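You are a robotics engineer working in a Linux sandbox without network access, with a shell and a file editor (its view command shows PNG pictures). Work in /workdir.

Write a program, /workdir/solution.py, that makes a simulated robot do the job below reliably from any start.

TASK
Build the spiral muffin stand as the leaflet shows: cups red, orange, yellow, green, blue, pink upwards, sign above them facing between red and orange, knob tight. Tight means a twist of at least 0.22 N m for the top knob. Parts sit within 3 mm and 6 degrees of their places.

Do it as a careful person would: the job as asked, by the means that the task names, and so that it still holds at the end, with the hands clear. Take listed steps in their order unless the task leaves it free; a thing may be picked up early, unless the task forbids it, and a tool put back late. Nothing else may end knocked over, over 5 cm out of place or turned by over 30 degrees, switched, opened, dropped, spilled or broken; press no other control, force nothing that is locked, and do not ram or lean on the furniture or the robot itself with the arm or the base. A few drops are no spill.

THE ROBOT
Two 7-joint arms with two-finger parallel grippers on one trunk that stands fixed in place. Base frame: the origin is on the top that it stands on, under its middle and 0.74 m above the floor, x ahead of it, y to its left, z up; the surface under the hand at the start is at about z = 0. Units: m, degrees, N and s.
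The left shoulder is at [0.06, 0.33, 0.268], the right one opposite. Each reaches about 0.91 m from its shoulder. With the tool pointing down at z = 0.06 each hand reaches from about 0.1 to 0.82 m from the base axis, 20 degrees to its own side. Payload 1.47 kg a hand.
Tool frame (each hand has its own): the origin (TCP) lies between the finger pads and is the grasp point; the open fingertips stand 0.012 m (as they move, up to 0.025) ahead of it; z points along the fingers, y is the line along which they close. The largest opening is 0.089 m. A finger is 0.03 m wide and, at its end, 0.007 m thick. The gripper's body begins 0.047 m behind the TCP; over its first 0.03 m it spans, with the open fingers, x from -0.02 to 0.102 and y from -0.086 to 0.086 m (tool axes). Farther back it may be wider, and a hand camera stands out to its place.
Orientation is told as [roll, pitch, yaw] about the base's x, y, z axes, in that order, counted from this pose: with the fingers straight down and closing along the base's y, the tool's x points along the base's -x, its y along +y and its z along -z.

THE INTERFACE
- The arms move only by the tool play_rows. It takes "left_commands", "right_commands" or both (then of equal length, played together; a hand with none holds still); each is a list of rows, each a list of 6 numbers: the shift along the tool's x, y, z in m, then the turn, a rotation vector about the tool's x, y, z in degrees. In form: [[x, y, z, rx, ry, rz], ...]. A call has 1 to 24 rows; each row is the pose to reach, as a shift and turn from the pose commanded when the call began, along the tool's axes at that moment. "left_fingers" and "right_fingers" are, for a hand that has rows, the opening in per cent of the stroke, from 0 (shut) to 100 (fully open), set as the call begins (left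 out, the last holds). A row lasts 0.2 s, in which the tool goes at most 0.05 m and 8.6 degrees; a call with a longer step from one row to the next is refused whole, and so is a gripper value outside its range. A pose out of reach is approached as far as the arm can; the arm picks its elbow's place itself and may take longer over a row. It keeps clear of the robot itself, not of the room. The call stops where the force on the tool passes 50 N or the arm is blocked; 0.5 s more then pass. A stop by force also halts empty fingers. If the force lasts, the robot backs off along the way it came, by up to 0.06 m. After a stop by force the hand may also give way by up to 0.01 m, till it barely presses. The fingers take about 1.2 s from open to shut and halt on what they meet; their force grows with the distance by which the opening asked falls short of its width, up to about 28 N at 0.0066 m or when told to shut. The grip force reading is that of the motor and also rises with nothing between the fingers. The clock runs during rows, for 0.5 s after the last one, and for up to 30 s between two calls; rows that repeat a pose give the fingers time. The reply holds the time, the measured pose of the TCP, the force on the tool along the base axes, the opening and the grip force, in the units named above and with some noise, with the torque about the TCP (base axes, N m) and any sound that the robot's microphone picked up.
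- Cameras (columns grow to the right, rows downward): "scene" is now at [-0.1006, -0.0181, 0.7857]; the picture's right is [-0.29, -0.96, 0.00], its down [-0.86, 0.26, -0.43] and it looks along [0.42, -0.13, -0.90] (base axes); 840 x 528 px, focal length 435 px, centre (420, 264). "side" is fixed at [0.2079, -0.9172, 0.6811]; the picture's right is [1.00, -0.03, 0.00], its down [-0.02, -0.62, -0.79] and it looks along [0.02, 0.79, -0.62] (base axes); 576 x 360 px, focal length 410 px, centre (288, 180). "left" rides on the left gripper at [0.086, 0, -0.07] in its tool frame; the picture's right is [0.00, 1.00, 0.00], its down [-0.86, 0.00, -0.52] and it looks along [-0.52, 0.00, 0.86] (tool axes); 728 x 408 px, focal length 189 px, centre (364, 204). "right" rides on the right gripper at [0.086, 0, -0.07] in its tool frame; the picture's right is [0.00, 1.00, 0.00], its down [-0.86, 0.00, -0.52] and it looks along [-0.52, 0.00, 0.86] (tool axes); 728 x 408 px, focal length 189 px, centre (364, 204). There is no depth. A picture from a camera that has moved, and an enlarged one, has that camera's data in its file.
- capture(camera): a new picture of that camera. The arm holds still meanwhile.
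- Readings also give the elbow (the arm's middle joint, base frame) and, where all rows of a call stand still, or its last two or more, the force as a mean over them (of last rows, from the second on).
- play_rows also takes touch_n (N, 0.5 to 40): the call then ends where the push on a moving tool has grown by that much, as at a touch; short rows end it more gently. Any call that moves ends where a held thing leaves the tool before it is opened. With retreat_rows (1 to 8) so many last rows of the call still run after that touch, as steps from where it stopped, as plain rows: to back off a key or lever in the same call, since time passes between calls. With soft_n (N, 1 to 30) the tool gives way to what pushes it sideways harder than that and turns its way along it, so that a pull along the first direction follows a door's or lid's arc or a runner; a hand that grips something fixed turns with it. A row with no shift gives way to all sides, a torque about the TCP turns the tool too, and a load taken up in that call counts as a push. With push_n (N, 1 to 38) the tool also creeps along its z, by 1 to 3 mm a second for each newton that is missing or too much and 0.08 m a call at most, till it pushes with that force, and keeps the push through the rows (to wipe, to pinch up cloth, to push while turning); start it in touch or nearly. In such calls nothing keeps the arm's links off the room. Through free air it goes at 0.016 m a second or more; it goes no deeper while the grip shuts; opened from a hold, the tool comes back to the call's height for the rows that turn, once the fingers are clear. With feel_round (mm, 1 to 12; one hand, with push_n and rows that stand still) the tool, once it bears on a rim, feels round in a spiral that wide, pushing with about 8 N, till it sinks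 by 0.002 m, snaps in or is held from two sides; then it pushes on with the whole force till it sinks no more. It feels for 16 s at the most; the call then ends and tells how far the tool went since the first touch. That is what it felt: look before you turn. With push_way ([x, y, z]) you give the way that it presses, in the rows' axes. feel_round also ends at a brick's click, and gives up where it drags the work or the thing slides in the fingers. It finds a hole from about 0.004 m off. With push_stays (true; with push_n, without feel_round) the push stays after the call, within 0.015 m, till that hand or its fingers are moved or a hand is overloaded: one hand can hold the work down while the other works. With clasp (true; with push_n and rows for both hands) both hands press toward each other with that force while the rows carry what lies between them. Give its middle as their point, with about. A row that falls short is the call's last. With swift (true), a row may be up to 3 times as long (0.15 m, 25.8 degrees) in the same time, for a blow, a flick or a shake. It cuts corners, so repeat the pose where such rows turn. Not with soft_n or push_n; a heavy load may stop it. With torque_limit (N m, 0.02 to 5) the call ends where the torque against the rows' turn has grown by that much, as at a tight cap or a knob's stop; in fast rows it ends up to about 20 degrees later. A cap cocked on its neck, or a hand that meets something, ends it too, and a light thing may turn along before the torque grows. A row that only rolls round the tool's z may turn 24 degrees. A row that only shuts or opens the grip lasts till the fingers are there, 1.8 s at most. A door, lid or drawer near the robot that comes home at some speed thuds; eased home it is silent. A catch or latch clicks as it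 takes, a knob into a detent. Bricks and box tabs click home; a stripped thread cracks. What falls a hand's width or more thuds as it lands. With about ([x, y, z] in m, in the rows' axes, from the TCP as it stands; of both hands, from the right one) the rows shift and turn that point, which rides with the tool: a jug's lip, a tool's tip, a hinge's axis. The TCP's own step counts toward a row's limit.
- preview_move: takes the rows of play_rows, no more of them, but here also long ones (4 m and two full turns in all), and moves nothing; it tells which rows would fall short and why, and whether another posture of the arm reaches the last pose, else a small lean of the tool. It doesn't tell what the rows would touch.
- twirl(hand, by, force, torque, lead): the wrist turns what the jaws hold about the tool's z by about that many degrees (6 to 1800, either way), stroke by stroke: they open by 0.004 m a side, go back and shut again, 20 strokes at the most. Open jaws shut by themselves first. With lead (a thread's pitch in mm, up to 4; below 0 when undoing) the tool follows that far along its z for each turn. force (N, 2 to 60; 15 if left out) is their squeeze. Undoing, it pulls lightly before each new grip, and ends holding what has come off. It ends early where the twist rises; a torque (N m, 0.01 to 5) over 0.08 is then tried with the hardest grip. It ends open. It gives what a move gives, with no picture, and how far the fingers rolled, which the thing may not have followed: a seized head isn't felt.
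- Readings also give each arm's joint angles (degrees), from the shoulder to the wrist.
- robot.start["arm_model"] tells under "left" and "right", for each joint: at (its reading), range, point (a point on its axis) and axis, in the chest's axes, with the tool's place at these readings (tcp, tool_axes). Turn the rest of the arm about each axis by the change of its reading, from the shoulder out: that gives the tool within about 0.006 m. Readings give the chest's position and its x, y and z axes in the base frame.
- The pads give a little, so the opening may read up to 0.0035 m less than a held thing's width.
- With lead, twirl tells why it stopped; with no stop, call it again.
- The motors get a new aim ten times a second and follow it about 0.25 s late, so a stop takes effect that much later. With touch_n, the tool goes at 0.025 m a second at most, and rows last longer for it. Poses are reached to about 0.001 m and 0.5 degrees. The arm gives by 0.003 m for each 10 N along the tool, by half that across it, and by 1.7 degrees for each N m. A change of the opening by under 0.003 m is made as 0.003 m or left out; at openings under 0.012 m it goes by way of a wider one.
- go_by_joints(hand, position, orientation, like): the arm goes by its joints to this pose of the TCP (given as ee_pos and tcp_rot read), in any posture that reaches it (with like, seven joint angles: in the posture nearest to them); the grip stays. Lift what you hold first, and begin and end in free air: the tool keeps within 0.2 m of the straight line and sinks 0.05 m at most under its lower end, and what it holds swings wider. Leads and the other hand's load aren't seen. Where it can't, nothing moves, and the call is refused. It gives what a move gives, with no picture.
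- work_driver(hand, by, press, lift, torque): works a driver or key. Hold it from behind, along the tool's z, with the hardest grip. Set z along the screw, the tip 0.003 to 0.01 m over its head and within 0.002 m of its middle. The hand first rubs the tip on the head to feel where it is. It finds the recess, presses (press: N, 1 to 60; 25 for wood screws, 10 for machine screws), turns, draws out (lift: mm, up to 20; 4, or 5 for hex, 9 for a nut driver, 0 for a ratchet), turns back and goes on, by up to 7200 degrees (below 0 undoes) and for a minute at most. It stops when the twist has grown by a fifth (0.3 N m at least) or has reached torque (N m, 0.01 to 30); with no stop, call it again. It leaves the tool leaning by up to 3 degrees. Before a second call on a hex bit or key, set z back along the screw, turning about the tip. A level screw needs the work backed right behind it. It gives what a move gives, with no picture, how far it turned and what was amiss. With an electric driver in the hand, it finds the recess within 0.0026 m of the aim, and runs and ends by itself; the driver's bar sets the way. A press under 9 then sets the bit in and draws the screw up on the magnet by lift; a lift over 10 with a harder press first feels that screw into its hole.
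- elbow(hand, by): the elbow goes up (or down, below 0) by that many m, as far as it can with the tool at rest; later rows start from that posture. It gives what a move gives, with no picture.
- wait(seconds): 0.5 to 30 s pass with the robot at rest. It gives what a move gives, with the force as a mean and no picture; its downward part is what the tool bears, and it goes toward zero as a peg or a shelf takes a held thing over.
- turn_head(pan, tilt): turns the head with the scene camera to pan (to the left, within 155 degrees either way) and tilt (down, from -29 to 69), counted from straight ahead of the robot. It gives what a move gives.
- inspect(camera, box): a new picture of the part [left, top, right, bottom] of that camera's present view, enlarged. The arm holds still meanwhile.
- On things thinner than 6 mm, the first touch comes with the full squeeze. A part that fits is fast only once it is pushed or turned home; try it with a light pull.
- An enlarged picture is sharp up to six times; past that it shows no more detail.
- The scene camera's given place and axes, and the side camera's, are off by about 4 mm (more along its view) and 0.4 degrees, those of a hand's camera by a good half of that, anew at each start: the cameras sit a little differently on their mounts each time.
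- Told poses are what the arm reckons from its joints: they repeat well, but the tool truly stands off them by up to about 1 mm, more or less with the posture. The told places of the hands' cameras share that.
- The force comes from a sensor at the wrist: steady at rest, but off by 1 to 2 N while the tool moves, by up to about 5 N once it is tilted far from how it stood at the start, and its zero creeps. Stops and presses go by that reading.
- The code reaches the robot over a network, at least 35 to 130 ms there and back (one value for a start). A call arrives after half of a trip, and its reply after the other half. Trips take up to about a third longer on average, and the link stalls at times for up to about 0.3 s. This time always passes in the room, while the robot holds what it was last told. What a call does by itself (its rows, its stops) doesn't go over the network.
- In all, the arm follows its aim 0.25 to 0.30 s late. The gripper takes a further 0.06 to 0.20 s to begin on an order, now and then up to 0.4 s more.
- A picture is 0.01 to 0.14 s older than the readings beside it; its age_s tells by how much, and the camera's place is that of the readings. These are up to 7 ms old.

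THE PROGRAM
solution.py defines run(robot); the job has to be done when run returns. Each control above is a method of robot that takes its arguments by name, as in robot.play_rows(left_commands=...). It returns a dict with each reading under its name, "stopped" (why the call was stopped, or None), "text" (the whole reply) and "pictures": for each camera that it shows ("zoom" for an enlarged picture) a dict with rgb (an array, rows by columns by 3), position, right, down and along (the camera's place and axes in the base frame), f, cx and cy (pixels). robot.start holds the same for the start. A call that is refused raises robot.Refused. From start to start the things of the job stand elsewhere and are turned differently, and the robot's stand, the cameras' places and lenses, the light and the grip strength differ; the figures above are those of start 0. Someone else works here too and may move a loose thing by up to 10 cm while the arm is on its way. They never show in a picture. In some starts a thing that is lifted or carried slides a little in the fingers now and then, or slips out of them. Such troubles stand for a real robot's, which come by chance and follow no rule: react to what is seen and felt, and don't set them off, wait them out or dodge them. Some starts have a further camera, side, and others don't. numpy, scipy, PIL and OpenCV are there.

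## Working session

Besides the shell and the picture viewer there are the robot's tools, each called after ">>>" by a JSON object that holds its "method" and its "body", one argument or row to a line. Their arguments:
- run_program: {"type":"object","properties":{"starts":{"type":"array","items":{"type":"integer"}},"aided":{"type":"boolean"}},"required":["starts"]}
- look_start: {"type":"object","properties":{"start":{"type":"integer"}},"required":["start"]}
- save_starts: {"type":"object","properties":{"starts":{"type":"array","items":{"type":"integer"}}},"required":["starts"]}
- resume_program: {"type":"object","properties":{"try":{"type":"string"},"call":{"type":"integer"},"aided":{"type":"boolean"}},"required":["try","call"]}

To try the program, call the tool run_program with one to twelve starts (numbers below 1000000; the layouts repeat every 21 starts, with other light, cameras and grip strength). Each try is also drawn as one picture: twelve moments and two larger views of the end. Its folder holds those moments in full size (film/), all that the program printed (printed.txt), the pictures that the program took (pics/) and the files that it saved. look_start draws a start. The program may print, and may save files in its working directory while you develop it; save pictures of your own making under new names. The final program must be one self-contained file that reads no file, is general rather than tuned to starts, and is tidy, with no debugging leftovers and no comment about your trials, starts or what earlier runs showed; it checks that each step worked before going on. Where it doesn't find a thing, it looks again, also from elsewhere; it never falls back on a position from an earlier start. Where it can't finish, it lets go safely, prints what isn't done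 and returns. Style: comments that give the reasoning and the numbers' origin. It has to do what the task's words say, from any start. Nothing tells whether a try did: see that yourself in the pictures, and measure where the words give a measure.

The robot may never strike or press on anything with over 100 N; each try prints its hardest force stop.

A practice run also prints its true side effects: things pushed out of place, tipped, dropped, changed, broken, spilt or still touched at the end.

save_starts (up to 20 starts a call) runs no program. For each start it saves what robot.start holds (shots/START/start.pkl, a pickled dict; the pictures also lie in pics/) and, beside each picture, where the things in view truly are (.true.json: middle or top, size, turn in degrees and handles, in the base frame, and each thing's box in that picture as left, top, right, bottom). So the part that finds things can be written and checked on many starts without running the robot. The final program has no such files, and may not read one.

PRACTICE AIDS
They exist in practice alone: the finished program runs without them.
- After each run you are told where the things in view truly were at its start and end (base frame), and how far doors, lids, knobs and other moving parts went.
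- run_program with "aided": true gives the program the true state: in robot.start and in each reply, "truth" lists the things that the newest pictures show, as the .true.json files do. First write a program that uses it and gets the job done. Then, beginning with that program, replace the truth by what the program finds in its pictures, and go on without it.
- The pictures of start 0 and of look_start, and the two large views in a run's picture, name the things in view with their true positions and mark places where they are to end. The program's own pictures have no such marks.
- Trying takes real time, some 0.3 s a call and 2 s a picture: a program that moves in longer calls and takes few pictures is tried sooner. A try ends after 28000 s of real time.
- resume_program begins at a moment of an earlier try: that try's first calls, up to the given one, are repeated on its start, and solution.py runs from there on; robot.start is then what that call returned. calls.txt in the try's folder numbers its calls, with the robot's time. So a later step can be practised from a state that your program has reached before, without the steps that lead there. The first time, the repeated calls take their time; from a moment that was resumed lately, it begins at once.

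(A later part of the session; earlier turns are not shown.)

```bash
cd /workdir; cat src/d_arm.py src/e_room.py
```

```text
# ---------------------------------------------------------------------------------------------
# The arms: where their links are, and which joint angles reach a pose.
# ---------------------------------------------------------------------------------------------
# Capsules round the right arm's links, from its outline in pictures: the joint that carries each
# (from 0), its two ends from that joint with the arm upright, and its radius, in mm. The thin ones
# fill the rims of the shoulder's flat sides, which pass close to the stand. The left is mirrored.
CAPSULES = [
    (0, (0, 0, -250), (0, 0, 0), 47), (0, (0, 35, 0), (0, 70, 0), 47),
    *((0, (-17, y, z), (17, y, z), 28) for y in (-26, 88) for z in (-17, 17)),
    *((1, (x, 88, 45), (x, 88, 127), 28) for x in (-19, 19)),
    (1, (0, 70, 110), (0, 35, 110), 47), (1, (0, 0, 108), (0, 0, 200), 46),
    (2, (0, 0, -80), (22, 20, -20), 44), (2, (52, 28, 0), (52, -76, 0), 46),
    (3, (0, -82, 0), (-78, -82, 80), 42), (3, (-78, -45, 80), (-78, 0, 78), 45), (3, (-78, 0, 115), (-78, 0, 180), 44),
    (4, (0, 0, -170), (0, 0, -140), 43), (4, (0, -25, -110), (0, -62, -45), 34), (4, (0, -55, 0), (0, 22, 0), 42),
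    (5, (-25, 10, 0), (-76, 0, -3), 42)]


def balls_along(a, b, radius):
    """A capsule as balls, three quarters of their radius apart (metres from millimetres)."""
    count = int(np.ceil(np.linalg.norm(np.subtract(b, a)) / (0.75 * radius))) + 1
    return np.c_[np.linspace(a, b, count), np.full(count, radius)] / 1000


def turns_about(axis, angles):
    """Rotation matrices about one unit axis, for an array of angles."""
    cross = np.cross(np.eye(3), axis)
    angles = np.radians(angles)[..., None, None]
    return np.eye(3) + np.sin(angles) * cross + (1 - np.cos(angles)) * (cross @ cross)


class Arm:
    def __init__(self, model, chest):
        # Turn the told chain back, joint by joint, to the upright arm at which all readings are 0.
        points, axes = np.array(model["point"]) + chest, unit(np.array(model["axis"]))
        tcp, tool = np.array(model["tcp"]) + chest, np.array(model["tool_axes"]).T
        for i, reading in enumerate(model["at"]):
            back = turns_about(axes[i], -reading)
            points[i + 1:] = (points[i + 1:] - points[i]) @ back.T + points[i]
            axes[i + 1:] = axes[i + 1:] @ back.T
            tcp, tool = back @ (tcp - points[i]) + points[i], back @ tool
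        self.shoulder, self.axes, self.tool = points[0], axes.round(), tool.round()
        self.offsets = np.diff(np.r_[points, [tcp]], axis=0) * (1, 0, 1)
        self.low, self.high = np.array(model["range"]).T
        self.hand = self.axes[0, 2]  # +1 for the right arm, -1 for its mirror image
        balls = [balls_along(a, b, radius) * (1, self.hand, 1, 1) for _, a, b, radius in CAPSULES]
        self.links = np.repeat([capsule[0] for capsule in CAPSULES], [len(b) for b in balls])
        self.centres, self.radii = np.concatenate(balls)[:, :3], np.concatenate(balls)[:, 3]

    def frames(self, joints):
        """For rows of joint angles: the poses of the seven links and of the tool."""
        joints = np.atleast_2d(joints)
        frames = np.tile(np.eye(4), (len(joints), 8, 1, 1))
        axes, place = np.eye(3), self.shoulder
        for i in range(7):
            axes = axes @ turns_about(self.axes[i], joints[:, i])
            frames[:, i, :3, :3], frames[:, i, :3, 3] = axes, place
            place = place + axes @ self.offsets[i]
        frames[:, 7, :3, :3], frames[:, 7, :3, 3] = axes @ self.tool, place
        return frames

    def balls(self, frames):
        own = frames[:, self.links]
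        return (own[..., :3, :3] @ self.centres[..., None])[..., 0] + own[..., :3, 3]

    def apart(self, one, other):
        """How far the links lie apart in two postures."""
        return np.linalg.norm(np.subtract(*self.balls(self.frames(np.array([one, other])))), axis=1).max()

    def slack(self, joints):
        """Degrees to the nearest end of a joint's range, a stretched elbow or a straight wrist
        (where the arm loses a direction). The elbow's offsets make it stretched at 23 degrees."""
        ends = np.minimum(joints - self.low, self.high - joints).min(-1)
        return np.minimum(ends, np.minimum(joints[..., 3] - 35, np.abs(joints[..., 5]) + 5))

    def postures(self, tools):
        """Joint angles that reach these tool poses, and the index of the pose for each.

        The spare joint is taken to be the last one. Its angle fixes the wrist point, whose
        distance from the shoulder fixes the elbow's angle; the arm then swivels about the line
        between them until the forearm is square to the wrist's axis (two ways)."""
        index, last, way = (grid.ravel() for grid in np.meshgrid(
            np.arange(len(tools)), np.arange(-165, 166, 5.0), (-1, 1), indexing="ij"))
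        flange = tools[index, :3, :3] @ self.tool.T
        wrist = flange @ turns_about(self.axes[6], -last)
        line = tools[index, :3, 3] - flange @ self.offsets[6] - wrist @ self.offsets[5] - self.shoulder
        upper, fore = self.offsets[:3].sum(0), self.offsets[3:5].sum(0)
        cosine = ((line ** 2).sum(1) - upper @ upper - fore @ fore) / (2 * np.hypot(*upper[::2]) * np.hypot(*fore[::2]))
        elbow = np.degrees(np.arccos(cosine.clip(-1, 1)) + np.arctan2(*upper[::2]) - np.arctan2(*fore[::2]))
        bend = turns_about(self.axes[3], elbow)
        own = unit(upper + bend @ fore)
        own = np.stack([own, np.broadcast_to(self.axes[3], own.shape), np.cross(own, self.axes[3])], 2)
        forearm = (bend[:, None, :, 2] @ own)[:, 0]
        line, hinge = unit(line), wrist[:, :, 1]
        along = (line * hinge).sum(1)
        swivel = -forearm[:, 0] * along / (forearm[:, 2] * np.sqrt(1 - along ** 2) + 1e-12)
        first = unit(hinge - along[:, None] * line)
        third = swivel[:, None] * first + (way * np.sqrt((1 - swivel ** 2).clip(0)))[:, None] * np.cross(line, first)
        found = (np.abs(cosine) < 1) & (np.abs(swivel) < 1)
        top = (np.stack([line, np.cross(third, line), third], 2) @ own.transpose(0, 2, 1))[found]
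        rest = (top @ bend[found]).transpose(0, 2, 1) @ wrist[found]
        joints = np.degrees(np.c_[
            np.arctan2(top[:, 1, 2], top[:, 0, 2]), np.arccos(top[:, 2, 2].clip(-1, 1)),
            np.arctan2(top[:, 2, 1], -top[:, 2, 0]), np.radians(elbow[found]),
            np.arctan2(-rest[:, 0, 1], rest[:, 1, 1]), np.arctan2(-rest[:, 2, 0], rest[:, 2, 2])])
        joints = np.c_[joints * (self.hand, 1, self.hand, 1, self.hand, 1), last[found]]
        # The upper arm lies the same with the shoulder turned half round and bent the other way.
        joints = np.r_[joints, wrap(joints * (1, -1, 1, 1, 1, 1, 1) + (180, 0, 180, 0, 0, 0, 0))]
        return joints, np.tile(index[found], 2)

    def follow(self, joints, tools):
        """The joint angles after rows to these nearby poses: the arm takes the least joint motion.
        A pose that is missed by 2 mm or more gives angles out of every range."""
        for _ in range(4):
            frames = self.frames(joints)
            axes = (frames[:, :7, :3, :3] @ self.axes[..., None])[..., 0]
            levers = frames[:, 7:, :3, 3] - frames[:, :7, :3, 3]
            rates = np.concatenate([np.cross(axes, levers), axes], 2)
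            twist = Rotation.from_matrix(tools[:, :3, :3] @ frames[:, 7, :3, :3].transpose(0, 2, 1))
            miss = np.c_[tools[:, :3, 3] - frames[:, 7, :3, 3], twist.as_rotvec()]
            step = rates @ np.linalg.solve(rates.transpose(0, 2, 1) @ rates + 1e-5 * np.eye(6), miss[..., None])
            joints = joints + np.degrees(step[..., 0]).clip(-20, 20)
        return np.where(np.abs(miss).max(1, keepdims=True) < 0.002, joints, 360.0)


# ---------------------------------------------------------------------------------------------
# The room: the robot keeps clear of itself only, so every move is checked here first.
# ---------------------------------------------------------------------------------------------
FAR = 0.04  # wider gaps are all the same to the planner
CELL, CORNER, CELLS = 0.01, np.array([-0.4, -1.2, 0.0]), (140, 240, 46)  # the map of clutter
BENT = 6  # with a straighter shoulder a pose does not tell its first and third joint apart
TALLEST = 0.35  # the leaflet, 0.3 m high, is the tallest thing on the table


def gap_to(points, solids):
    """Distance to solids: upright cylinders (middle, radius, half height), padded by a sixth number."""
    offset = points - solids[..., :3]
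    side = np.hypot(offset[..., 0], offset[..., 1]) - solids[..., 3]
    rise = np.abs(offset[..., 2]) - solids[..., 4]
    return np.hypot(side.clip(0), rise.clip(0)) + np.maximum(side, rise).clip(None, 0) - solids[..., 5]


def as_solids(centres, radii):
    return np.concatenate([centres, np.broadcast_to(np.c_[0 * radii, 0 * radii, radii], centres.shape)], -1)


def least_gap(centres, radii, solids):
    """For each row of balls, the least gap to the solids (one set for all rows, or one each)."""
    solids = np.broadcast_to(solids, (len(centres),) + solids.shape[-2:])
    middle = centres.mean(1, keepdims=True)
    spread = (np.linalg.norm(centres - middle, axis=2) + radii).max(1, keepdims=True)
    rows, near = np.nonzero(gap_to(middle, solids) < spread + FAR)
    gaps = np.full(len(centres), FAR)
    for at in range(0, len(rows), 4000):
        row, solid = rows[at:at + 4000], near[at:at + 4000]
        np.minimum.at(gaps, row, (gap_to(centres[row], solids[row, solid, None]) - radii).min(1))
    return gaps


def carry(poses, points):
    """Points (one set, or one for each pose) carried by each of the poses."""
    return points @ poses[:, :3, :3].transpose(0, 2, 1) + poses[:, None, :3, 3]


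# The trunk as pictures show it: the mast, the head, the pedestal and the plate on it.
TRUNK = np.r_[balls_along((0, 0, 120), (-170, 0, 750), 30), balls_along((-180, 0, 790), (-110, 0, 790), 60)]
TRUNK = np.r_[as_solids(TRUNK[:, :3], TRUNK[:, 3]), [(0, 0, 0.05, 0.052, 0.05, 0)],
              [(x, 0, 0.105, 0.03, 0.018, 0) for x in np.linspace(-0.08, 0.055, 8)]]
SHY = np.array([0, 0, 0, 0, 0, 0.018])  # the robot halts a hand 20 to 27 mm from a column or the other arm


class Room:
    def __init__(self, rig):
        self.rig, self.arms = rig, rig.arms
        self.parts = []  # all that is known to stand on the table or on the stand
        self.rests = {hand: rig.joints(hand) for hand in HANDS}  # each arm's posture while the other moves
        self.barred = {hand: [] for hand in HANDS}  # tool poses that the robot turned out not to reach
        self.random = np.random.default_rng(0)
        plinths = [(*arm.shoulder[:2], 0.006, 0.063, 0.006, 0) for arm in self.arms.values()]
        sockets = [(arm.shoulder[0] - 0.065, arm.shoulder[1], 0.03, 0.03, 0.03, 0) for arm in self.arms.values()]
        self.trunk = np.r_[TRUNK, plinths, sockets]
        self.set_clutter(np.zeros(CELLS[:2]))

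    def now(self):
        """The room with the arms where they stand, in place of where they rest."""
        room = copy.copy(self)
        room.rests = {hand: self.rig.joints(hand) for hand in HANDS}
        return room

    def set_clutter(self, heights):
        """Takes the heights of all that is no part of the job: tins, leaflet, walls."""
        self.heights = heights
        free = (np.arange(CELLS[2]) + 0.5) * CELL > heights[..., None]
        self.clutter = np.ones(CELLS) if free.all() else (ndimage.distance_transform_edt(free) - 0.5) * CELL

    def clutter_gap(self, centres, radii):
        cells = np.moveaxis((centres - CORNER) / CELL - 0.5, -1, 0)
        return (ndimage.map_coordinates(self.clutter, cells, order=1, mode="nearest") - radii).min(-1)

    def solids(self, spared=()):
        return np.concatenate([np.empty((0, 6))] + [part.solids() for part in self.parts if part not in spared])

    def body(self, hand, joints):
        """That arm's links and its open hand, as solids."""
        arm, balls = self.arms[hand], hand_balls(STROKE)
        frames = arm.frames(joints)
        return as_solids(arm.balls(frames)[0], arm.radii), as_solids(apply(frames[0, 7], balls[:, :3]), balls[:, 3])

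    def others(self, hand):
        """The robot without that arm. Aloft, where the arms only swing, the robot keeps 12 mm further off."""
        solids = np.r_[self.trunk, np.concatenate(self.body(OTHER[hand], self.rests[OTHER[hand]])) + SHY]
        solids[solids[:, 2] > 0.38, 5] += 0.012
        return solids

    def hand_gaps(self, hand, tools, opening, load, spared=(), rise=0.0):
        """Gaps of the hand and its load (points in the tool frame) to the room and to the rest of
        the robot, on the whole way straight up by rise."""
        sweep = np.array([0, 0, -rise / 2, 0, rise / 2, 0])
        solids, others = self.solids(spared) + sweep, self.others(hand) + sweep
        balls = hand_balls(opening)
        centres, radii = carry(tools, balls[:, :3]), balls[:, 3]
        room = np.minimum(least_gap(centres, radii, solids), self.clutter_gap(centres, radii))
        if load is not None:
            # A part may pass closer than the hand may: the kit leaves it little more room itself.
            points, column = carry(tools, load), np.r_[self.arms[hand].shoulder[:2], 0.15, 0.047, 0.16, 0]
            gap = least_gap(points, 0.0, np.r_[solids, others, [column + sweep]])
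            room = np.minimum(room, np.minimum(gap, self.clutter_gap(points, 0.0)) + 0.005)
        return room, least_gap(centres, radii, others)

    def link_gaps(self, hand, joints, opening, load=None):
        """Gaps of the arm's links to the room and to the robot, the arm's own hand included."""
        arm, solids, others = self.arms[hand], self.solids(), self.others(hand)
        frames = arm.frames(joints)
        centres = arm.balls(frames)
        swings = (arm.links > 0) | (arm.centres[:, 1] != 0)  # all but the column
        links = as_solids(centres, arm.radii)
        own = links + SHY * (~swings | (arm.links < 2) & (np.abs(arm.centres[:, 1]) > 0.05))[:, None]
        room = np.minimum(self.clutter_gap(centres[:, swings], arm.radii[swings]),
                          (centres[:, swings, 2] - arm.radii[swings]).min(1))
        robot = np.full(len(frames), FAR)
        for numbers, behind in (((0,), -1), ((1,), -1), ((2, 3), 0), ((4, 5), 1)):
            group = swings & np.isin(arm.links, numbers)
            balls = centres[:, group], arm.radii[group]
            gap = least_gap(*balls, solids)
            if numbers == (0,):  # the shoulder keeps to one circle, so 12 mm are as good as 30 elsewhere
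                gap = np.maximum(gap, 10 * gap - 0.09)
            room = np.minimum(room, gap)
            robot = np.minimum(robot, least_gap(*balls, others))
            robot = np.minimum(robot, least_gap(*balls, own[:, arm.links <= behind]))
        balls = hand_balls(opening)
        off_wrist = own[:, (arm.links < 4) | (arm.centres[:, 2] < -0.09)]
        robot = np.minimum(robot, least_gap(carry(frames[:, 7], balls[:, :3]), balls[:, 3], off_wrist))
        if load is not None:
            room = np.minimum(room, least_gap(carry(frames[:, 7], load), 0.0, links[:, swings & (arm.links < 4)]))
        return room, robot

    def posture_costs(self, hand, joints, opening, load=None):
        """Low for roomy postures, endless for those under the margins. The links keep 12 mm from
        the room, since the arm's posture is foreseen only to a degree or two."""
        room, robot = self.link_gaps(hand, joints, opening, load)
        slack = self.arms[hand].slack(joints)
        costs = 3 * np.exp(-room / 0.012) + 2 * np.exp(-robot / 0.012) + 2 * np.exp(-slack.clip(0) / 12)
        costs += 0.1 * ((joints[:, [0, 2, 4]] / (120, 90, 60)) ** 2).sum(1)  # an untwisted arm is preferred
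        return np.where((room > 0.012) & (robot > 0.004) & (slack > 8), costs, np.inf)

    def visits(self, hand, goals, rise, opening, loads=None, spared=()):
        """For each tool pose: the cost of coming straight down to it from rise above, and the
        joint angles to begin with. The hand may touch the spared parts."""
        arm = self.arms[hand]
        room, robot = self.hand_gaps(hand, goals, opening, loads, spared, rise)
        overhung = np.minimum(*self.hand_gaps(hand, goals, opening, loads, spared, rise + 0.12)) < 0  # hard to get at
        hand_costs = 3 * np.exp(-room / 0.008) + 2 * np.exp(-robot / 0.012) + 0.7 * overhung
        for pose in self.barred[hand]:
            robot[alike(goals, pose, 0.02)] = 0
        fits = np.flatnonzero((room > 0.004) & (robot > 0.004))
        best, entries = np.full(len(goals), np.inf), np.zeros((len(goals), 7))
        joints, index = arm.postures(goals[fits])
        usable = (arm.slack(joints) > 8) & (joints[:, 5] > 0) & (np.abs(joints[:, 0]) < 150)
        joints, index = joints[usable], fits[index[usable]]
        if not len(index):
            return best, entries
        costs = self.posture_costs(hand, joints, opening)
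        order = np.lexsort((costs, index))
        rank = np.arange(len(order)) - np.searchsorted(index[order], index[order])
        keep = order[np.isin(rank, (0, 1, 3, 6)) & np.isfinite(costs[order])]  # a few unlike ones for each goal
        joints, index, costs = joints[keep], index[keep], costs[keep]
        for height in np.linspace(0, rise, int(np.ceil(rise / 0.045)) + 1)[1:] if len(keep) else ():
            joints = arm.follow(joints, goals[index] + pose_of((0, 0, height)) - np.eye(4))
            costs = np.maximum(costs, self.posture_costs(hand, joints, opening, None if loads is None else loads[index]))
        costs += 2 * np.exp(-(joints[:, 1] / (1.5 * BENT)) ** 2) + np.where(np.abs(joints[:, 1]) < BENT / 2, np.inf, 0)
        for i in np.argsort(-costs):
            best[index[i]], entries[index[i]] = costs[i] + hand_costs[index[i]], joints[i]
        return best, entries

    def descends(self, hand, goal, opening, load=None):
        """Whether the links stay clear of the room and the load as the arm goes straight to the goal from where it stands."""
        joints, arm = self.rig.joints(hand)[None], self.arms[hand]
        for place in np.linspace(self.rig.tool(hand)[:3, 3], goal[:3, 3], 11)[1:]:
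            joints = arm.follow(joints, pose_of(place, goal[:3, :3])[None])
            if arm.slack(joints)[0] < 0 or self.link_gaps(hand, joints, opening, load)[0][0] < 0.005:
                return False
        return True

    def route(self, hand, start, goal, opening, load=None, berth=0.01):
        """Joint angles between which the arm can go straight, from the start to the goal; or None."""
        arm = self.arms[hand]
        levers = np.array([1.0, 1.0, 0.7, 0.7, 0.4, 0.5, 0.25])  # how far each joint swings the hand

        def gaps(joints):
            tools = arm.frames(joints)[:, 7]
            room, robot = np.minimum(self.hand_gaps(hand, tools, opening, load), self.link_gaps(hand, joints, opening, load))
            lowest = carry(tools, hand_balls(opening)[:, :3] if load is None else load)[..., 2].min(1)
            return np.c_[np.minimum(room, lowest - 0.015), robot, -0.04 * tools[:, 2, 2]]

        ends = np.array([start, goal])
        at_ends = gaps(ends) - 0.002

        def free(joints):
            """30 mm from the room and berth from the robot, with the fingers pointing downwards;
            near an end that has less, the margin grows from there."""
            away = np.linalg.norm((joints[:, None] - ends) * levers, axis=2)
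            margins = (at_ends + 0.0003 * away[..., None]).min(1).clip(None, (0.03, berth, 0.012))
            return (gaps(joints) > margins).all(1) & (np.minimum(joints - arm.low, arm.high - joints) > 0).all(1)

        def passable(a, b):
            """Coarsely first, as most ways fail; then at every 1.5 degrees."""
            way = np.linspace(a, b, int(np.linalg.norm((b - a) * levers) / 1.5) + 3)
            return free(way[4::8]).all() and free(way).all() if len(way) > 16 else free(way).all()

        def grow(tree):
            """Adds branches to a tree of ways: short moves of the tool, mostly upwards, with some
            change of posture, each as far as it is free."""
            stems = [tree[i] for i in (len(tree) * self.random.random(12) ** 0.5).astype(int)]
            roots = np.array([stem[-1] for stem in stems])
            tools = arm.frames(roots)[:, 7]
            tools[:, :3, 3] += self.random.normal((0, 0, 0.05), (0.05, 0.05, 0.03), (12, 3))
            aims = arm.follow(roots + self.random.normal(0, 10, roots.shape), tools)
            aims = np.where(aims < 360, aims, roots + self.random.normal(0, 20, roots.shape))
            ways = np.linspace(roots, roots + (aims - roots).clip(-30, 30), 21, axis=1)
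            reached = np.cumprod(free(ways.reshape(-1, 7)).reshape(12, -1), axis=1).sum(1) - 1
            return [stem + [way[last]] for stem, way, last in zip(stems, ways, reached) if last > 6 and abs(way[last, 1]) > BENT]

        # Two trees of ways grow from the ends till a straight way joins them; then corners are cut.
        trees, new = ([[start]], [[goal]]), [[start]]
        for side in itertools.islice(itertools.cycle((0, 1)), 60):
            for branch in new:
                nearest = min(trees[1 - side], key=lambda other: np.linalg.norm((other[-1] - branch[-1]) * levers))
                if passable(branch[-1], nearest[-1]):
                    way, cut = (branch + nearest[::-1])[::1 - 2 * side], [0]
                    while cut[-1] < len(way) - 1:
                        further = range(len(way) - 1, cut[-1] + 1, -1)
                        cut.append(next((i for i in further if passable(way[cut[-1]], way[i])), cut[-1] + 1))
                    return np.array(way)[cut]
            new = grow(trees[1 - side])
            trees[1 - side].extend(new)
        return None
```

```bash
cd /workdir; cat src/f_view.py src/f_yfind.py
```

```text
# ---------------------------------------------------------------------------------------------
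# Pictures. Colours count as logarithms (lightness, red over green, yellow over blue) and against
# the table's wood, so that neither a camera's brightness nor its cast matters.
# ---------------------------------------------------------------------------------------------
MIX = np.float32([[1 / 3, 1 / 3, 1 / 3], [1, -1, 0], [0.5, 0.5, -1]])
TINTS = [  # medians of each material, some also under glare; brass counts as yellow
    ("wood", 0, 0, 0), ("cream", 0.55, -0.18, -0.29), ("grey", 0, -0.26, -0.39), ("black", -0.65, -0.27, -0.38),
    ("yellow", -0.1, 0.01, 0.55), ("yellow", -0.6, 0.17, 0.6), ("orange", -0.3, 0.36, 0.62),
    ("red", -0.2, 0.58, 0.04), ("red", 0, 0.36, -0.08), ("pink", 0.1, 0.28, -0.32),
    ("green", -0.3, -0.62, -0.15), ("green", 0, -0.47, -0.22), ("blue", 0, -0.45, -0.85)]
TINT_WEIGHTS = np.float32([0.35, 1.6, 1.0])  # shade changes lightness most, and red over green least


def sample(image, pixels):
    """The image at a two-dimensional array of pixel positions."""
    return cv2.remap(image, pixels.astype(np.float32), None, cv2.INTER_LINEAR, borderMode=cv2.BORDER_REPLICATE)


class View:
    def __init__(self, picture, camera, mount=np.zeros(6), wood=None):
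        self.camera, self.rgb = camera, picture["rgb"]
        self.smooth = cv2.GaussianBlur(self.rgb.astype(np.float32) + 10, (0, 0), 1.2)
        self.colours = cv2.transform(np.log(self.smooth), MIX)
        self.size = np.array(self.rgb.shape[1::-1])
        self.f, self.centre = picture["f"], np.array([picture["cx"], picture["cy"]]) - 0.5
        axes = np.c_[picture["right"], picture["down"], picture["along"]]
        self.told = pose_of(picture["position"], Rotation.from_matrix(axes).as_matrix())
        self.pose = self.told @ nudge(mount)
        self.blockers, self.balls = [], np.empty((0, 6))  # shapes with their poses; the robot's links
        self.tool, self.fields, self.sightings = None, {}, {}
        self.wood = self.find_wood() if wood is None else wood

    def from_tool(self):
        """A hand's view in its tool's frame, in which the fingers and their load stand still."""
        own = copy.copy(self)
        own.pose, own.balls = inverse(self.tool) @ self.pose, self.balls[:0]
        own.blockers = [(shape, inverse(self.tool) @ pose) for shape, pose in self.blockers]
        return own

    def pixels(self, local):
        return self.centre + self.f * local[..., :2] / np.maximum(local[..., 2:], 1e-4)

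    def project(self, points):
        return self.pixels(apply(inverse(self.pose), points))

    def scale(self, point):
        """Pixels to a metre at that point."""
        return self.f / max(apply(inverse(self.pose), point)[2], 0.02)

    def sees(self, points, blockers=()):
        pixels, eye = self.project(points), self.pose[:3, 3]
        seen = ((pixels > 3) & (pixels < self.size - 4)).all(1)
        for shape, pose in [*self.blockers, *blockers]:
            seen[seen] = ~shape.hides(apply(inverse(pose), points[seen]), apply(inverse(pose), eye))
        if len(self.balls):
            sight, centres = points[seen] - eye, self.balls[:, :3] - eye
            along, length = unit(sight) @ centres.T, np.linalg.norm(sight, axis=1, keepdims=True)
            crossed = (centres ** 2).sum(1) - along ** 2 < self.balls[:, 5] ** 2
            seen[seen] = ~(crossed & (along > 0) & (along < length)).any(1)
        return seen

    def edges(self, shape, pose):
        """The shape's edge points in view (own frame), their pixels, and the edges' normals there."""
        points, tangents = shape.edges(apply(inverse(pose), self.pose[:3, 3]))
        seen = self.sees(apply(pose, points))
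        points, tangents = points[seen], tangents[seen]
        pixels = self.project(apply(pose, points))
        along = unit(self.project(apply(pose, points + 1e-4 * tangents)) - pixels)
        return points, pixels, along[:, ::-1] * (-1, 1)

    def match(self, pixels, normals, reach):
        """Along each normal, within reach: the offset to the likeliest edge, and its steepness."""
        steps = np.arange(-reach - 2, reach + 3.0)
        across, aside = pixels[:, None] + steps[:, None] * normals[:, None], (normals[:, ::-1] * (2, -2))[:, None]
        profile = sum(sample(self.smooth, across + side * aside) for side in (-1, 0, 1))
        profile = profile / profile.mean(1, keepdims=True) @ MIX.T  # a logarithm would draw edges to their dark side
        slope = np.linalg.norm(profile[:, 2:] - profile[:, :-2], axis=2) / 2
        before, here, after, steps = slope[:, :-2], slope[:, 1:-1], slope[:, 2:], steps[2:-2]
        worth = np.sqrt(here * (here >= before) * (here > after)) * np.exp(-0.7 * (steps / reach) ** 2)
        best = np.arange(len(worth)), worth.argmax(1)
        top = 0.5 * (before - after)[best] / np.minimum((before - 2 * here + after)[best], -1e-9)
        return steps[best[1]] + top.clip(-0.5, 0.5), here[best] * (worth[best] > 0)

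    def field(self, shrink):
        """The picture's edges at a smaller size: for each pixel the cosine and sine of twice their
        direction, fading for slopes under 0.04 a pixel, which the wood's grain stays below."""
        if shrink not in self.fields:
            small = cv2.GaussianBlur(self.colours, (0, 0), 0.8 * shrink - 0.7)[::shrink, ::shrink]
            down, right = np.gradient(small, axis=(0, 1))
            twice = np.dstack([(right ** 2 - down ** 2).sum(2), 2 * (right * down).sum(2)])
            self.fields[shrink] = twice / ((right ** 2 + down ** 2).sum(2, keepdims=True) + 0.04 ** 2)
        return self.fields[shrink]

    def find_wood(self):
        """The colour of the table's middle, from what is brownish there."""
        grid = np.mgrid[0.1:0.5:0.01, -0.6:0.6:0.01, 0:1].reshape(3, -1).T
        colours = sample(self.colours, self.project(grid[self.sees(grid)])[None])[0]
        return np.median(colours[(np.abs(colours[:, 1:] - (0.21, 0.42)) < (0.14, 0.25)).all(1)], 0)

    def tints(self):
        """Each pixel's material. The wood's sheen and shade are followed across the picture."""
        known = np.float32([tint[1:] for tint in TINTS])
        colours = self.colours - self.wood
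        for _ in range(2):
            bare = np.exp(-(((colours * TINT_WEIGHTS)[::8, ::8] / 0.14) ** 2).sum(2, keepdims=True))
            drift = cv2.GaussianBlur(np.dstack([colours[::8, ::8] * bare, bare]), (0, 0), 5)
            colours = colours - cv2.resize(drift[..., :3] / (drift[..., 3:] + 0.03), tuple(self.size))
        nearest = (colours @ (known * TINT_WEIGHTS ** 2).T - ((known * TINT_WEIGHTS) ** 2).sum(1) / 2).argmax(2)
        return nearest.astype(np.uint8)

    def painted(self, paints, points):
        """For each point: 1 where the picture shows one of these materials."""
        table = np.float32([tint[0] in paints for tint in TINTS])
        pixels = self.project(points).round().astype(int)
        inside = ((pixels >= 0) & (pixels < self.size)).all(-1)
        columns, rows = np.moveaxis(pixels.clip(0, self.size - 1), -1, 0)
        return table[self.tints[rows, columns]] * inside

    def shows(self, part):
        """The share of the part that is in view."""
        return self.sees(apply(part.pose, part.kind.shape.points[::5])).mean()


def search(view, shape, poses, reach, step, plane=np.eye(3)[:2]):
    """Shifts each pose within reach along the plane's two axes. Gives the one at which the
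    shape's edges lie best on the picture's, after its score, which runs up to 1."""
    shrink = int(max(1, round(view.scale(poses[0][:3, 3]) * step / 1.5)))
    field = view.field(shrink)
    steps = np.linspace(-reach, reach, 2 * int(reach / step) + 1)
    shifts = np.array(list(itertools.product(steps, steps)))
    shifts = np.unique(shifts[np.hypot(*shifts.T) < reach + step] @ plane, axis=0)
    best = 0.0, poses[0]
    for pose in poses:
        points, _, normals = view.edges(shape, pose)
        if len(points) >= 20:
            keep = np.linspace(0, len(points) - 1, min(len(points), 200)).astype(int)
            (cos, sin), pixels = normals[keep].T, view.project(apply(pose, points[keep]) + shifts[:, None])
            scores = (sample(field, pixels / shrink) * np.c_[cos ** 2 - sin ** 2, 2 * cos * sin]).sum(2).mean(1)
            best = max(best, (scores.max(), shifted(pose, shifts[scores.argmax()])), key=lambda pair: pair[0])
    return best


def refine(views, shape, pose, play, reach=0.002, mount_play=np.zeros(6)):
    """Fits a shape to the edges in the views. play tells how far its shift and turn may be off
    (0 keeps one as it is), mount_play the same for the camera's mount. Gives the pose and the
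    change of the mount."""
    play, change = np.r_[play, mount_play], np.zeros(12)
    free = np.flatnonzero(play)

    def relative(view, change):
        return inverse(view.pose @ nudge(change[6:])) @ pose @ nudge(change[:6])

    for narrowing in (1, 1, 0.6, 0.35, 0.2, 0.1, 0.1):
        normal, pull = np.eye(len(free)), -change[free] / play[free]
        for view in views:
            points, pixels, normals = view.edges(shape, view.pose @ relative(view, change))
            if not len(points):
                continue
            window = max(3, int(narrowing * reach * view.scale(apply(pose, points.mean(0)))))
            offsets, slopes = view.match(pixels, normals, window)
            moved = [view.pixels(apply(relative(view, change + 0.01 * play * (np.arange(12) == i)), points)) for i in free]
            rates = 100 * ((np.array(moved) - pixels) * normals).sum(2).T
            # Faint and far-off edges count little. Neighbours along an edge err together, so
            # each counts as good to 3 pixels only.
            weights = slopes ** 2 / (slopes ** 2 + 0.03 ** 2) / (1 + (offsets / (0.35 * window)) ** 2) / 3 ** 2
            normal += rates.T @ (weights[:, None] * rates)
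            pull += rates.T @ (weights * offsets)
        change[free] += play[free] * np.linalg.solve(normal, pull)
    return pose @ nudge(change[:6]), change[6:]


def support(view, shape, pose):
    """The share of a shape's edges that the picture has too, within 0.2 mm or two pixels. A true
    fit gets 0.5 to 1; bare wood gives about 0.15."""
    points, pixels, normals = view.edges(shape, pose)
    if len(points) < 10:
        return 0.0
    window = max(3, int(0.0003 * view.scale(apply(pose, points.mean(0)))))
    offsets, slopes = view.match(pixels, normals, window)
    return np.mean((slopes > 0.015) & (np.abs(offsets) < 0.6 * window))


def fit_held(view, shape, frame, keyed):
    """Fits a load in the tool's frame; frame is where it was gripped, with z upwards. Between the
    pads it can pivot and slide. One picture tells neither 3 degrees nor the distance well, so a
    slide is believed only if it is larger, and one that is not straight down if it fits much better."""
    play = np.array([0.0005, 0.0008, 0.0005, 0.1, 0.3, 0.3 * keyed])
    pose = refine([view], shape, frame, play)[0]
    fits = [(support(view, shape, pose), pose)]
    pivots = [frame @ pose_of(axes=turn("y", angle)) for angle in range(-32, 33, 2)]
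    for reach, plane, doubt in ((0.012, (0, 1), 0.06), (0.008, (1, 1), 0.2)):
        pose = search(view, shape, pivots, reach, 0.0006, (frame[:3, :3:2] * plane).T)[1]
        pose = refine([view], shape, pose, play * (1, 1, 1, 1, 1 + 10 * doubt, 1))[0]
        shift, angle = distance(frame, pose)
        if shift > 0.0025 or angle > 3.5:
            fits.append((support(view, shape, pose) - doubt, pose))
    return max(fits, key=lambda fit: fit[0])


def on_table(kind, shift, angle):
    """The play of a thing that stands flat."""
    return np.array([shift, shift, 0, 0, 0, angle if kind.period else 0])


def paints_of(name):
    """The materials that a thing shows. Glare makes dark things look paler, and brass mirrors the red tin."""
    special = {"foot": ("grey", "cream", "black"), "arm": ("cream",), "sign": ("black", "grey")}
    return special.get(name, (name.split()[0],) if name.split()[0] in COLOURS else ("yellow", "orange", "red"))


RING = heading(np.arange(0, 360, 30.0))


@functools.cache
def probes_of(kind):
    """Points on a kind's top, or inside a fallen one, and points on the table 9 mm outside it."""
    tops = np.concatenate([RING * 0.7 * r + (x, y, h) for x, y, r, h in kind.bulk]) / 1000
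    if kind.fallen:
        tops = apply(kind.fallen.pose, probes_of(kind.fallen.kind)[0] * (1, 1, 0.6))
    margin = np.concatenate([RING * (r + 9) + (x, y, 0) for x, y, r, _ in kind.bulk]) / 1000
    return tops, margin[gap_to(margin[:, None], Part("", kind, np.eye(4)).solids()).min(1) > 0.007]


def likeness(view, part):
    """How well a view bears out a part on the table: its edges lie on the picture's, it has its
    colour, and bare table lies round it. True parts score 0.6 to 0.95."""
    kind, pose, (tops, margin) = part.kind, part.pose, probes_of(part.kind)
    margin = apply(pose, margin[~kind.shape.hides(margin, apply(inverse(pose), view.pose[:3, 3]))])
    bare = view.painted(["wood"], margin[view.sees(margin)])
    shares = view.painted(paints_of(part.name), apply(pose, tops)).mean(), bare.sum() / (len(bare) + 1), view.shows(part)
    score = search(view, kind.shape, [pose], 0, 0.0015)[0] * np.prod(np.minimum(1, np.divide(shares, (0.6, 0.65, 0.8))))
    if kind in (THICK, THIN, KNOB, ARM):
        # A hole, a third darker than its rim or more, tells a collar from the knob and a hub from a peg.
        middle, rim = (np.median(sample(view.colours, view.project(apply(pose, RING * r + kind.height * UP))[None])[0, :, 0])
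                       for r in (0.003, 0.0115))
        score *= 1 if (rim - middle > 0.2) == (kind is not KNOB) else 0.5
    return score


def spot(view, name, kind):
    """All on the table that might be the named thing, as (score, part). Patches of its colour
    propose places, and its edges settle them."""
    paints, cell, found = paints_of(name), 0.003, []
    radius, (tops, margin) = kind.bulk[0][2] / 1000, probes_of(kind)
    grid = np.moveaxis(np.mgrid[-0.1:0.8:cell, -0.95:0.95:cell, 0:1], 0, -1)[:, :, 0]
    patch = np.float32(ndimage.binary_fill_holes(view.painted(paints, grid + 0.7 * kind.height * UP)))
    patch = cv2.GaussianBlur(patch, (0, 0), 0.6 * radius / cell)
    around = cv2.GaussianBlur(view.painted(["wood"], grid), (0, 0), (radius + 0.015) / cell)
    seeds = grid[(patch == ndimage.maximum_filter(patch, int(radius / cell))) & (patch > 0.3) & (around > 0.25)]
    turns = np.arange(0, kind.period or 1, 6.0 if kind.period > 60 else 20.0)
    for seed in seeds[view.sees(seeds + kind.height * UP)]:
        poses = np.array([upright(*seed, yaw) for yaw in turns])
        shares = view.painted(paints, carry(poses, tops)).mean(1) * view.painted(["wood"], carry(poses, margin)).mean(1)
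        if shares.max() > 0.2:
            score, pose = search(view, kind.shape, poses[shares > shares.max() - 0.2], 0.008 + 0.3 * radius, 0.0015)
            if score > 0.25:
                part = Part(name, kind, refine([view], kind.shape, pose, on_table(kind, 0.005, 10), 0.004)[0])
                found.append((likeness(view, part), part))
    return found


def take_stock(views, names, upset=()):
    """Finds the named things (a name may repeat) on the table; those not seen are left out. The
    upset ones may have fallen over. All views that show a place vote on it, and the likeliest
    thing takes it."""
    ranked, found, names = [], [], list(names)
    sought = [(name, KIT[name]) for name in sorted(set(names))]
    sought += [(name, fallen) for name, kind in sought if name in upset for fallen in FALLEN.get(kind, ())]
    for thing in sought:
        for view in views:
            if thing not in view.sightings:
                view.sightings[thing] = spot(view, *thing)
        sightings = [view.sightings[thing] for view in views]
        for score, part in itertools.chain(*sightings):
            votes = [max([vote for vote, other in seen if apart(other.pose, part.pose) < 0.015], default=0)
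                     for view, seen in zip(views, sightings) if view.shows(part) > 0.8]
            ranked.append((np.mean(votes + [score]), part))
    for score, part in sorted(ranked, key=lambda pair: -pair[0]):
        overlaps = any(gap_to(part.solids()[:, None, :3], other.solids()).min() < 0.002 for other in found)
        if score > 0.45 and part.name in names and not overlaps:
            found.append(part)
            names.remove(part.name)
    return found


def map_clutter(views, parts):
    """The heights of what is not known by its shape: wherever no view shows bare table, something
    as tall as the leaflet may stand. A wall runs right behind the table; at its ends the arms may
    overhang it by 0.2 m."""
    grid = np.moveaxis(np.mgrid[:CELLS[0], :CELLS[1], :1], 0, -1)[:, :, 0] * CELL + CORNER + (CELL / 2, CELL / 2, 0)
    bare, seen = np.zeros((2,) + CELLS[:2], bool)
    large = [(part.kind.shape, part.pose) for part in parts if part.kind in (TIN, FOOT)]
    for view in views:
        shown = view.sees(grid.reshape(-1, 3), large).reshape(seen.shape)
        bare |= ndimage.binary_opening(shown & (view.painted(["wood"], grid) > 0), np.ones((2, 2)))
        seen |= shown
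    for part in parts:
        bare |= gap_to(grid[:, :, None], part.solids()).min(2) < 0.015
    x, y = grid[:, 0, 0], grid[0, :, 1]
    along = y[bare[(x > 0) & (x < 0.5)].sum(0) > 15]  # the table: rows and columns with 0.15 m of wood
    depth = x[bare[:, (y > along[0]) & (y < along[-1])].sum(1) > 15][-1]
    on_it = (x > 0)[:, None] & (y > along[0] + 0.03) & (y < along[-1] - 0.03)
    covered = ndimage.binary_opening(seen & ~bare & on_it, np.ones((5, 5)))
    heights = TALLEST * ndimage.binary_closing(covered, np.ones((7, 7)))  # some print looks like wood
    heights[x > depth] = heights[:, (y < along[0] - 0.2) | (y > along[-1] + 0.2)] = np.inf
    return heights
```

```bash
cd /workdir; cat src/g_rig.py src/h_eyes.py
```

```text
# ---------------------------------------------------------------------------------------------
# The robot's controls and readings, in terms of poses.
# ---------------------------------------------------------------------------------------------
STRAY = 0.025  # the links may lie this far from where they were planned: swings leave them 30 mm


class Trouble(Exception):
    """A step did not work out; it may be tried again in another way."""


class NoWay(Trouble):
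    """The robot would not make a move, or no free way was found for it. Nothing was touched."""


class Rig:
    def __init__(self, robot):
        self.robot, self.state = robot, dict(robot.start)
        chest = np.array(robot.start["chest position"])
        self.arms = {hand: Arm(robot.start["arm_model"][hand], chest) for hand in HANDS}
        self.lenses = {camera: View(picture, camera) for camera, picture in robot.start["pictures"].items()}
        self.eyes = {hand: inverse(self.tool(hand)) @ self.lenses[hand].told for hand in HANDS}
        self.mounts = {camera: np.zeros(6) for camera in self.lenses}  # errors of the told places

    def call(self, control, **arguments):
        """Gives the reason why the call was stopped, or None."""
        try:
            self.state.update({"stopped": None, **getattr(self.robot, control)(**arguments)})
        except self.robot.Refused as refusal:
            raise NoWay(f"{control} was refused: {refusal}") from None
        return self.state["stopped"]

    def tool(self, hand):
        return pose_of(self.state[hand + "_ee_pos"], turn("xyz", self.state[hand + "_tcp_rot"]) @ TOOL_DOWN)

    def joints(self, hand):
        return np.array(self.state[hand + "_joint angles"])

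    def width(self, hand):
        return self.state[hand + "_width"]

    def opening(self, hand):
        return round(self.width(hand), 3)

    def force(self, hand):
        return np.array(self.state[hand + "_wrist_force"])

    def rows(self, hand, target, step):
        """A straight line of rows. They count from the commanded pose; reckoning them from the
        measured one takes out the arm's steady error."""
        change = change_of(inverse(self.tool(hand)) @ target)
        count = int(np.ceil(max(np.linalg.norm(change[:3]) / step, np.linalg.norm(change[3:]) / 6, 1e-6)))
        return np.linspace(0, change, min(count, 23) + 1)[1:].tolist()

    def glide(self, hand, target, step=0.025, **options):
        rows = self.rows(hand, target, step)
        return self.call("play_rows", **{hand + "_commands": rows + rows[-1:]}, **options)

    def reaches(self, hand, target):
        self.call("preview_move", **{hand + "_commands": self.rows(hand, target, 0.025)})
        return "fall short" not in self.state["text"]

    def jaws(self, hand, opening):
        self.call("play_rows", **{hand + "_commands": [[0.0] * 6], hand + "_fingers": min(100.0, 100 * opening / STROKE)})

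    def swing(self, hand, start, goal):
        """Goes straight in joint angles, in pieces so short that the tool's way is nearly straight
        too; a piece that the robot refuses is halved. Tells whether the arm took up the postures
        that were asked."""
        tools, span = self.arms[hand].frames(np.linspace(start, goal, 3))[:, 7], np.abs(goal - start).max()
        if np.linalg.norm(tools[1, :3, 3] - tools[::2, :3, 3].mean(0)) < 0.04 and span < 75:
            angles = Rotation.from_matrix(tools[2, :3, :3] @ TOOL_DOWN).as_euler("xyz", degrees=True)
            try:
                stop = self.call("go_by_joints", hand=hand, position=tools[2, :3, 3].tolist(),
                                 orientation=angles.tolist(), like=goal.tolist())
            except NoWay:
                trace("   REFUSED swing", hand, start.round(), goal.round())
                if span < 15:
                    return False
            else:
                trace_swing(hand, goal, self.joints(hand))
                if stop:
                    raise Trouble(f"the {hand} arm was stopped on its way: {stop}")
                return self.arms[hand].apart(self.joints(hand), goal) < STRAY
        middle = max((start + share * (goal - start) for share in (0.5, 0.42, 0.58, 0.35, 0.65)),
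                     key=lambda joints: min(abs(joints[1]), BENT))
        return self.swing(hand, start, middle) and self.swing(hand, middle, goal)

    def photo(self, camera, points=None, margin=0.0):
        """A new picture; a hand's can be enlarged till it just shows these points with a margin."""
        lens = self.lenses[camera]
        if points is None:
            self.call("capture", camera=camera)
            return View(self.state["pictures"][camera], camera, self.mounts[camera], lens.wood)
        local = apply(inverse(self.tool(camera) @ self.eyes[camera]), np.atleast_2d(points))
        # Things look larger towards the edge of a wide picture; detail ends at six times.
        border = margin * lens.f * np.linalg.norm(local, axis=1, keepdims=True) / local[:, 2:] ** 2
        low, high = (lens.pixels(local) - border).min(0), (lens.pixels(local) + border).max(0)
        half = np.clip(max((high - low) / lens.size), 1 / 6, 1) * lens.size / 2
        middle = ((low + high) / 2).clip(half, lens.size - half)
        self.call("inspect", camera=camera, box=np.r_[middle - half, middle + half].round().astype(int).tolist())
        return View(self.state["pictures"]["zoom"], camera, self.mounts[camera], lens.wood)


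# ---------------------------------------------------------------------------------------------
# Getting about and looking: one arm moves at a time, while the other rests out of the way.
# ---------------------------------------------------------------------------------------------
class Scout:
    def __init__(self, robot):
        self.rig = Rig(robot)
        self.room = Room(self.rig)
        self.stand = []  # the foot, its post, and what has been put on it
        self.todo = list(range(len(STEPS)))
        self.calibrated = set()  # the hands that have measured the stand where it now stands
        self.upset = set()  # the names of parts that may have fallen over
        self.wide_views = []
        self.watched = None  # the arms' joint angles at the last look at the stand

    def look(self, camera, points=None, margin=0.0, blockers=()):
        """A picture that knows what the robot and these parts hide."""
        view = self.rig.photo(camera, points, margin)
        balls = [self.room.trunk]
        for hand in HANDS:
            links, own = self.room.body(hand, self.rig.joints(hand))
            balls += [links] if hand == camera else [links, own]
        balls = np.concatenate(balls)
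        view.balls = balls[gap_to(view.pose[:3, 3], balls) > 0.02]
        view.blockers = [(part.kind.shape, part.pose) for part in blockers]
        if camera in HANDS:
            view.tool = self.rig.tool(camera)
            view.blockers.append((hand_shape(self.rig.opening(camera)), view.tool))
        return view

    def move_stand(self, pose):
        change = pose @ inverse(self.stand[0].pose)
        for part in self.stand:
            part.pose = change @ part.pose

    def find_stand(self, view):
        """Looks for the stand within 0.125 m of its place: it may be moved by 0.1 m, and the head's
        camera is good to about 12 mm. The stand scores 0.4 to 0.6. Any long straight edge, such as an
        arm's outline, could pass for the post, so the foot's rim has to be there too."""
        foot, unhindered, view = self.stand[0], copy.copy(view), copy.copy(view)
        unhindered.balls, unhindered.blockers, view.balls = view.balls[:0], [], view.balls + (0, 0, 0, 0, 0, 0.006)
        shape = Group(self.stand, foot.pose)
        here = search(view, shape, [foot.pose], 0.012, 0.002)[0]
        pose = search(unhindered, shape, [foot.pose], 0.125, 0.003)[1]
        there, pose = search(view, shape, [pose], 0.004, 0.002)
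        rim = search(view, FOOT.shape, [pose], 0.004, 0.002)[0]
        shown = len(view.edges(shape, pose)[0]) / max(len(unhindered.edges(shape, pose)[0]), 1)
        trace_watch(view, shape, foot.pose, pose, here, there, shown, rim)
        if there > max(0.33, here + 0.15) and rim > 0.3 and shown > 0.4 and apart(pose, foot.pose) > 0.012:
            self.move_stand(pose)
            self.calibrated.clear()
            raise Trouble("the stand has been moved")

    def watch_stand(self):
        """The stand is the one tall thing that someone may move, so the head looks for it before
        and after each swing of an arm."""
        joints = np.r_[self.rig.joints("left"), self.rig.joints("right")]
        if self.watched is None or np.abs(joints - self.watched).max() > 1:
            self.watched = joints
            self.find_stand(self.look("scene"))

    def travel(self, hand, joints, load=None):
        self.watch_stand()
        self.rest(OTHER[hand])
        self.follow_route(hand, joints, load)
        self.watch_stand()

    def follow_route(self, hand, joints, load=None):
        """Where the robot refuses a swing, or takes up another posture than was asked, the way is
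        planned anew from there with a wider berth. At the goal any posture will do."""
        rig, berth, goal = self.rig, 0.01, self.rig.arms[hand].frames(joints)[0, 7]
        for _ in range(6):
            route = self.room.now().route(hand, rig.joints(hand), joints, rig.opening(hand), load, berth)
            trace("route", hand, None if route is None else route.round().astype(int).tolist())
            if route is not None:
                if all(rig.swing(hand, *ends) for ends in zip(route, route[1:])) or alike(rig.tool(hand), goal, 0.005):
                    return
                berth += 0.005
        raise NoWay(f"the {hand} arm found no free way")

    def rest(self, hand):
        if not alike(self.rig.tool(hand), self.rig.arms[hand].frames(self.room.rests[hand])[0, 7], 0.02):
            self.follow_route(hand, self.room.rests[hand])

    def choose_rests(self, shunned=None):
        """Each arm rests folded upright, swivelled as far as it can from the middle and the stand,
        or with its shoulder as far as it can from the shunned part."""
        self.room.rests = dict(self.room.rests)
        for hand, arm in self.rig.arms.items():
            joints = np.array([(swivel, -20, 0, 55, 0, 145, 0) for swivel in np.arange(-150.0, 151, 15)])
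            frames = arm.frames(joints)
            balls = arm.balls(frames)[:, arm.links > 0, :2]
            space = np.minimum(np.linalg.norm(balls - self.stand[0].pose[:2, 3], axis=2), np.abs(balls[..., 1]) + 0.1).min(1)
            if shunned:
                space = 0.3 * space + np.linalg.norm(balls - shunned.pose[:2, 3], axis=2).min(1)
            clear = np.minimum(self.room.hand_gaps(hand, frames[:, 7], STROKE, None)[0],
                               self.room.link_gaps(hand, joints, STROKE)[0])
            sector = np.cumsum(clear < 0.03)  # it can't swivel past something that is in its way
            space += sector == sector[np.abs(joints[:, 0] - self.rig.joints(hand)[0]).argmin()]
            space += 100 * clear.clip(None, 0.03) - np.abs(joints[:, 0]) / 10000
            self.room.rests[hand] = joints[space.argmax()]

    def place_camera(self, hand, eyes, axes):
        """Brings the hand's camera to whichever of these places, each with its tool axes, is easiest."""
        tools = np.array([pose_of(eye - turned @ self.rig.eyes[hand][:3, 3], turned) for eye, turned in zip(eyes, axes)])
        costs, entries = self.room.visits(hand, tools, 0.0, self.rig.opening(hand))
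        costs += np.abs(entries - self.rig.joints(hand)).sum(1) / 1000
        for best in np.argsort(costs)[:min(3, np.isfinite(costs).sum())]:
            with contextlib.suppress(NoWay):
                self.travel(hand, entries[best])
                return True
        return False

    def first_look(self):
        """Finds the foot and all that is tall before the arms swing anywhere. The hands start above
        the post's height; they go higher still and tip their cameras towards the far side. While
        something is missing, the head and the hands turn to either side and look again."""
        rig, (pan, tilt), names = self.rig, self.rig.state["head pan, tilt"], ["foot", "red tin", "green tin"]
        for aside in (0, 25, -25):
            for hand in HANDS:
                x, y, z = rig.tool(hand)[:3, 3]
                rig.glide(hand, pose_of((min(x, 0.36), y, max(z, 0.42)), tool_axes(aside, -20)))
            if aside:
                rig.call("turn_head", pan=pan + aside, tilt=tilt)
            self.wide_views += [self.look(camera) for camera in (*HANDS, "scene")]
            found = take_stock(self.wide_views, names)
            if len(found) == len(names):
                break
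        if aside:
            rig.call("turn_head", pan=pan, tilt=tilt)
        for foot in (part for part in found if part.kind is FOOT):
            self.stand = [foot, Part("post", POST, foot.pose)]
        if not self.stand:
            raise Trouble("the foot is not to be seen")
        self.room.parts = found + self.stand[1:]
        self.room.set_clutter(map_clutter(self.wide_views, found))

    def calibrate(self, hand):
        """Looks at the post from three sides, from above and from close by. Only the right mount of
        the camera makes the views agree: the near tip tells its shift, and the far foot its turn."""
        foot, far, near = self.stand[0], [], []
        towards = np.degrees(np.arctan2(*(foot.pose[:2, 3] - self.rig.arms[hand].shoulder[:2])[::-1]))
        for side in (-100, 0, 100):
            ways = towards + side + np.array([0, -15, 15, -30, 30, -45, 45])
            for views, tilt, eye, (height, radius) in ((far, 0, (0.09, 0.39), (0.17, 0.085)), (near, 30, (0.11, 0.34), (0.22, 0.03))):
                axes = [tool_axes(way, tilt) for way in ways]
                if self.place_camera(hand, foot.pose[:3, 3] - eye[0] * heading(ways) + eye[1] * UP, axes):
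                    if not far + near:  # an arm may have hidden it from the head
                        self.find_stand(self.look(hand))
                    views.append(self.look(hand, foot.pose[:3, 3] + height * UP, radius))
        if len(far) < 2:
            raise Trouble(f"the {hand} camera can't get round the post")
        pose, stand, upper = foot.pose, Group(self.stand, foot.pose), Group(self.stand[1:], foot.pose)
        mount_play = np.array([0.002, 0.002, 0.003, 0.2, 0.2, 0.2])  # as the robot's data tell
        for views, shape, reach in ((far, FOOT.shape, 0.012), (far, stand, 0.003), (far + near, stand, 0.003), (far + near, stand, 0.0015)):
            pose, change = refine(views, shape, pose, on_table(POST, 0.01, 5), reach, mount_play)
            for view in far + near:
                view.pose = view.pose @ nudge(change)
            if shape is FOOT.shape:
                turns = [pose @ upright(0, 0, 0, angle) for angle in range(-30, 30, 3)]
                pose = max(turns, key=lambda turned: sum(search(view, upper, [turned], 0.003, 0.0007)[0] for view in far + near))
        supports = [support(view, stand, pose) for view in views]
        trace("calibrate", hand, pose, np.array(supports), change_of(inverse(far[0].told) @ far[0].pose))
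        trace_fit("calibrate", views, stand, pose)
        if np.median(supports) < 0.5:
            raise Trouble("the views of the post do not agree")
        self.rig.mounts[hand] = change_of(inverse(far[0].told) @ far[0].pose)
        self.move_stand(pose)
        self.calibrated.add(hand)

    def survey(self, names):
        """Finds the named parts from half a metre up: over both halves of the table, and from
        further places for as long as one is missing."""
        tins = [part for part in self.room.parts if part.kind is TIN]
        middle = np.mean([tin.pose[1, 3] for tin in tins]) if len(tins) == 2 else 0.0
        places = [(0.27, 0.22), (0.27, -0.22), (0.1, -0.45), (0.1, 0.45), (0.1, 0.15), (0.1, -0.15),
                  (0.45, -0.2), (0.45, 0.2), (0.3, 0.5), (0.3, -0.5)]
        axes = [tool_axes(yaw, -15) for yaw in (0, 20, -20, 160, 180, 200)]
        views, found, mapping = [], [], len(self.stand) == 2
        for count in range(len(places)):
            # A missing part is likeliest to be near where it was last seen.
            lost = [part.pose[:2, 3] - (0, middle) for part in self.room.parts if part.name in names and part not in self.stand
                    and all(other.name != part.name or apart(other.pose, part.pose) > 0.02 for other in found)]
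            if lost and count >= 2:
                places.sort(key=lambda place: np.linalg.norm(np.subtract(lost, place), axis=1).min())
            x, y = places.pop(0)
            eye = np.array([x, middle + y, 0.52])
            hand = HANDS[int((y if count < 2 else eye[1]) < 0)]
            if hand not in self.calibrated:
                self.calibrate(hand)
            if self.place_camera(hand, [eye] * len(axes), axes):
                views.append(self.look(hand, eye * (1, 1, 0), 0.29, self.stand[1:]))
                if mapping and count < 2:
                    self.wide_views.append(self.look(hand))
            if count:
                found = take_stock(views, names, self.upset)
                if len(found) == len(names):
                    break
        else:
            self.upset |= {name for name in names if names.count(name) > sum(part.name == name for part in found)}
            found = take_stock(views, names, self.upset)
        self.room.parts = tins + self.stand + found
        trace_stock(found, names, views)
        if mapping:
            self.room.set_clutter(map_clutter(self.wide_views, self.room.parts))
```

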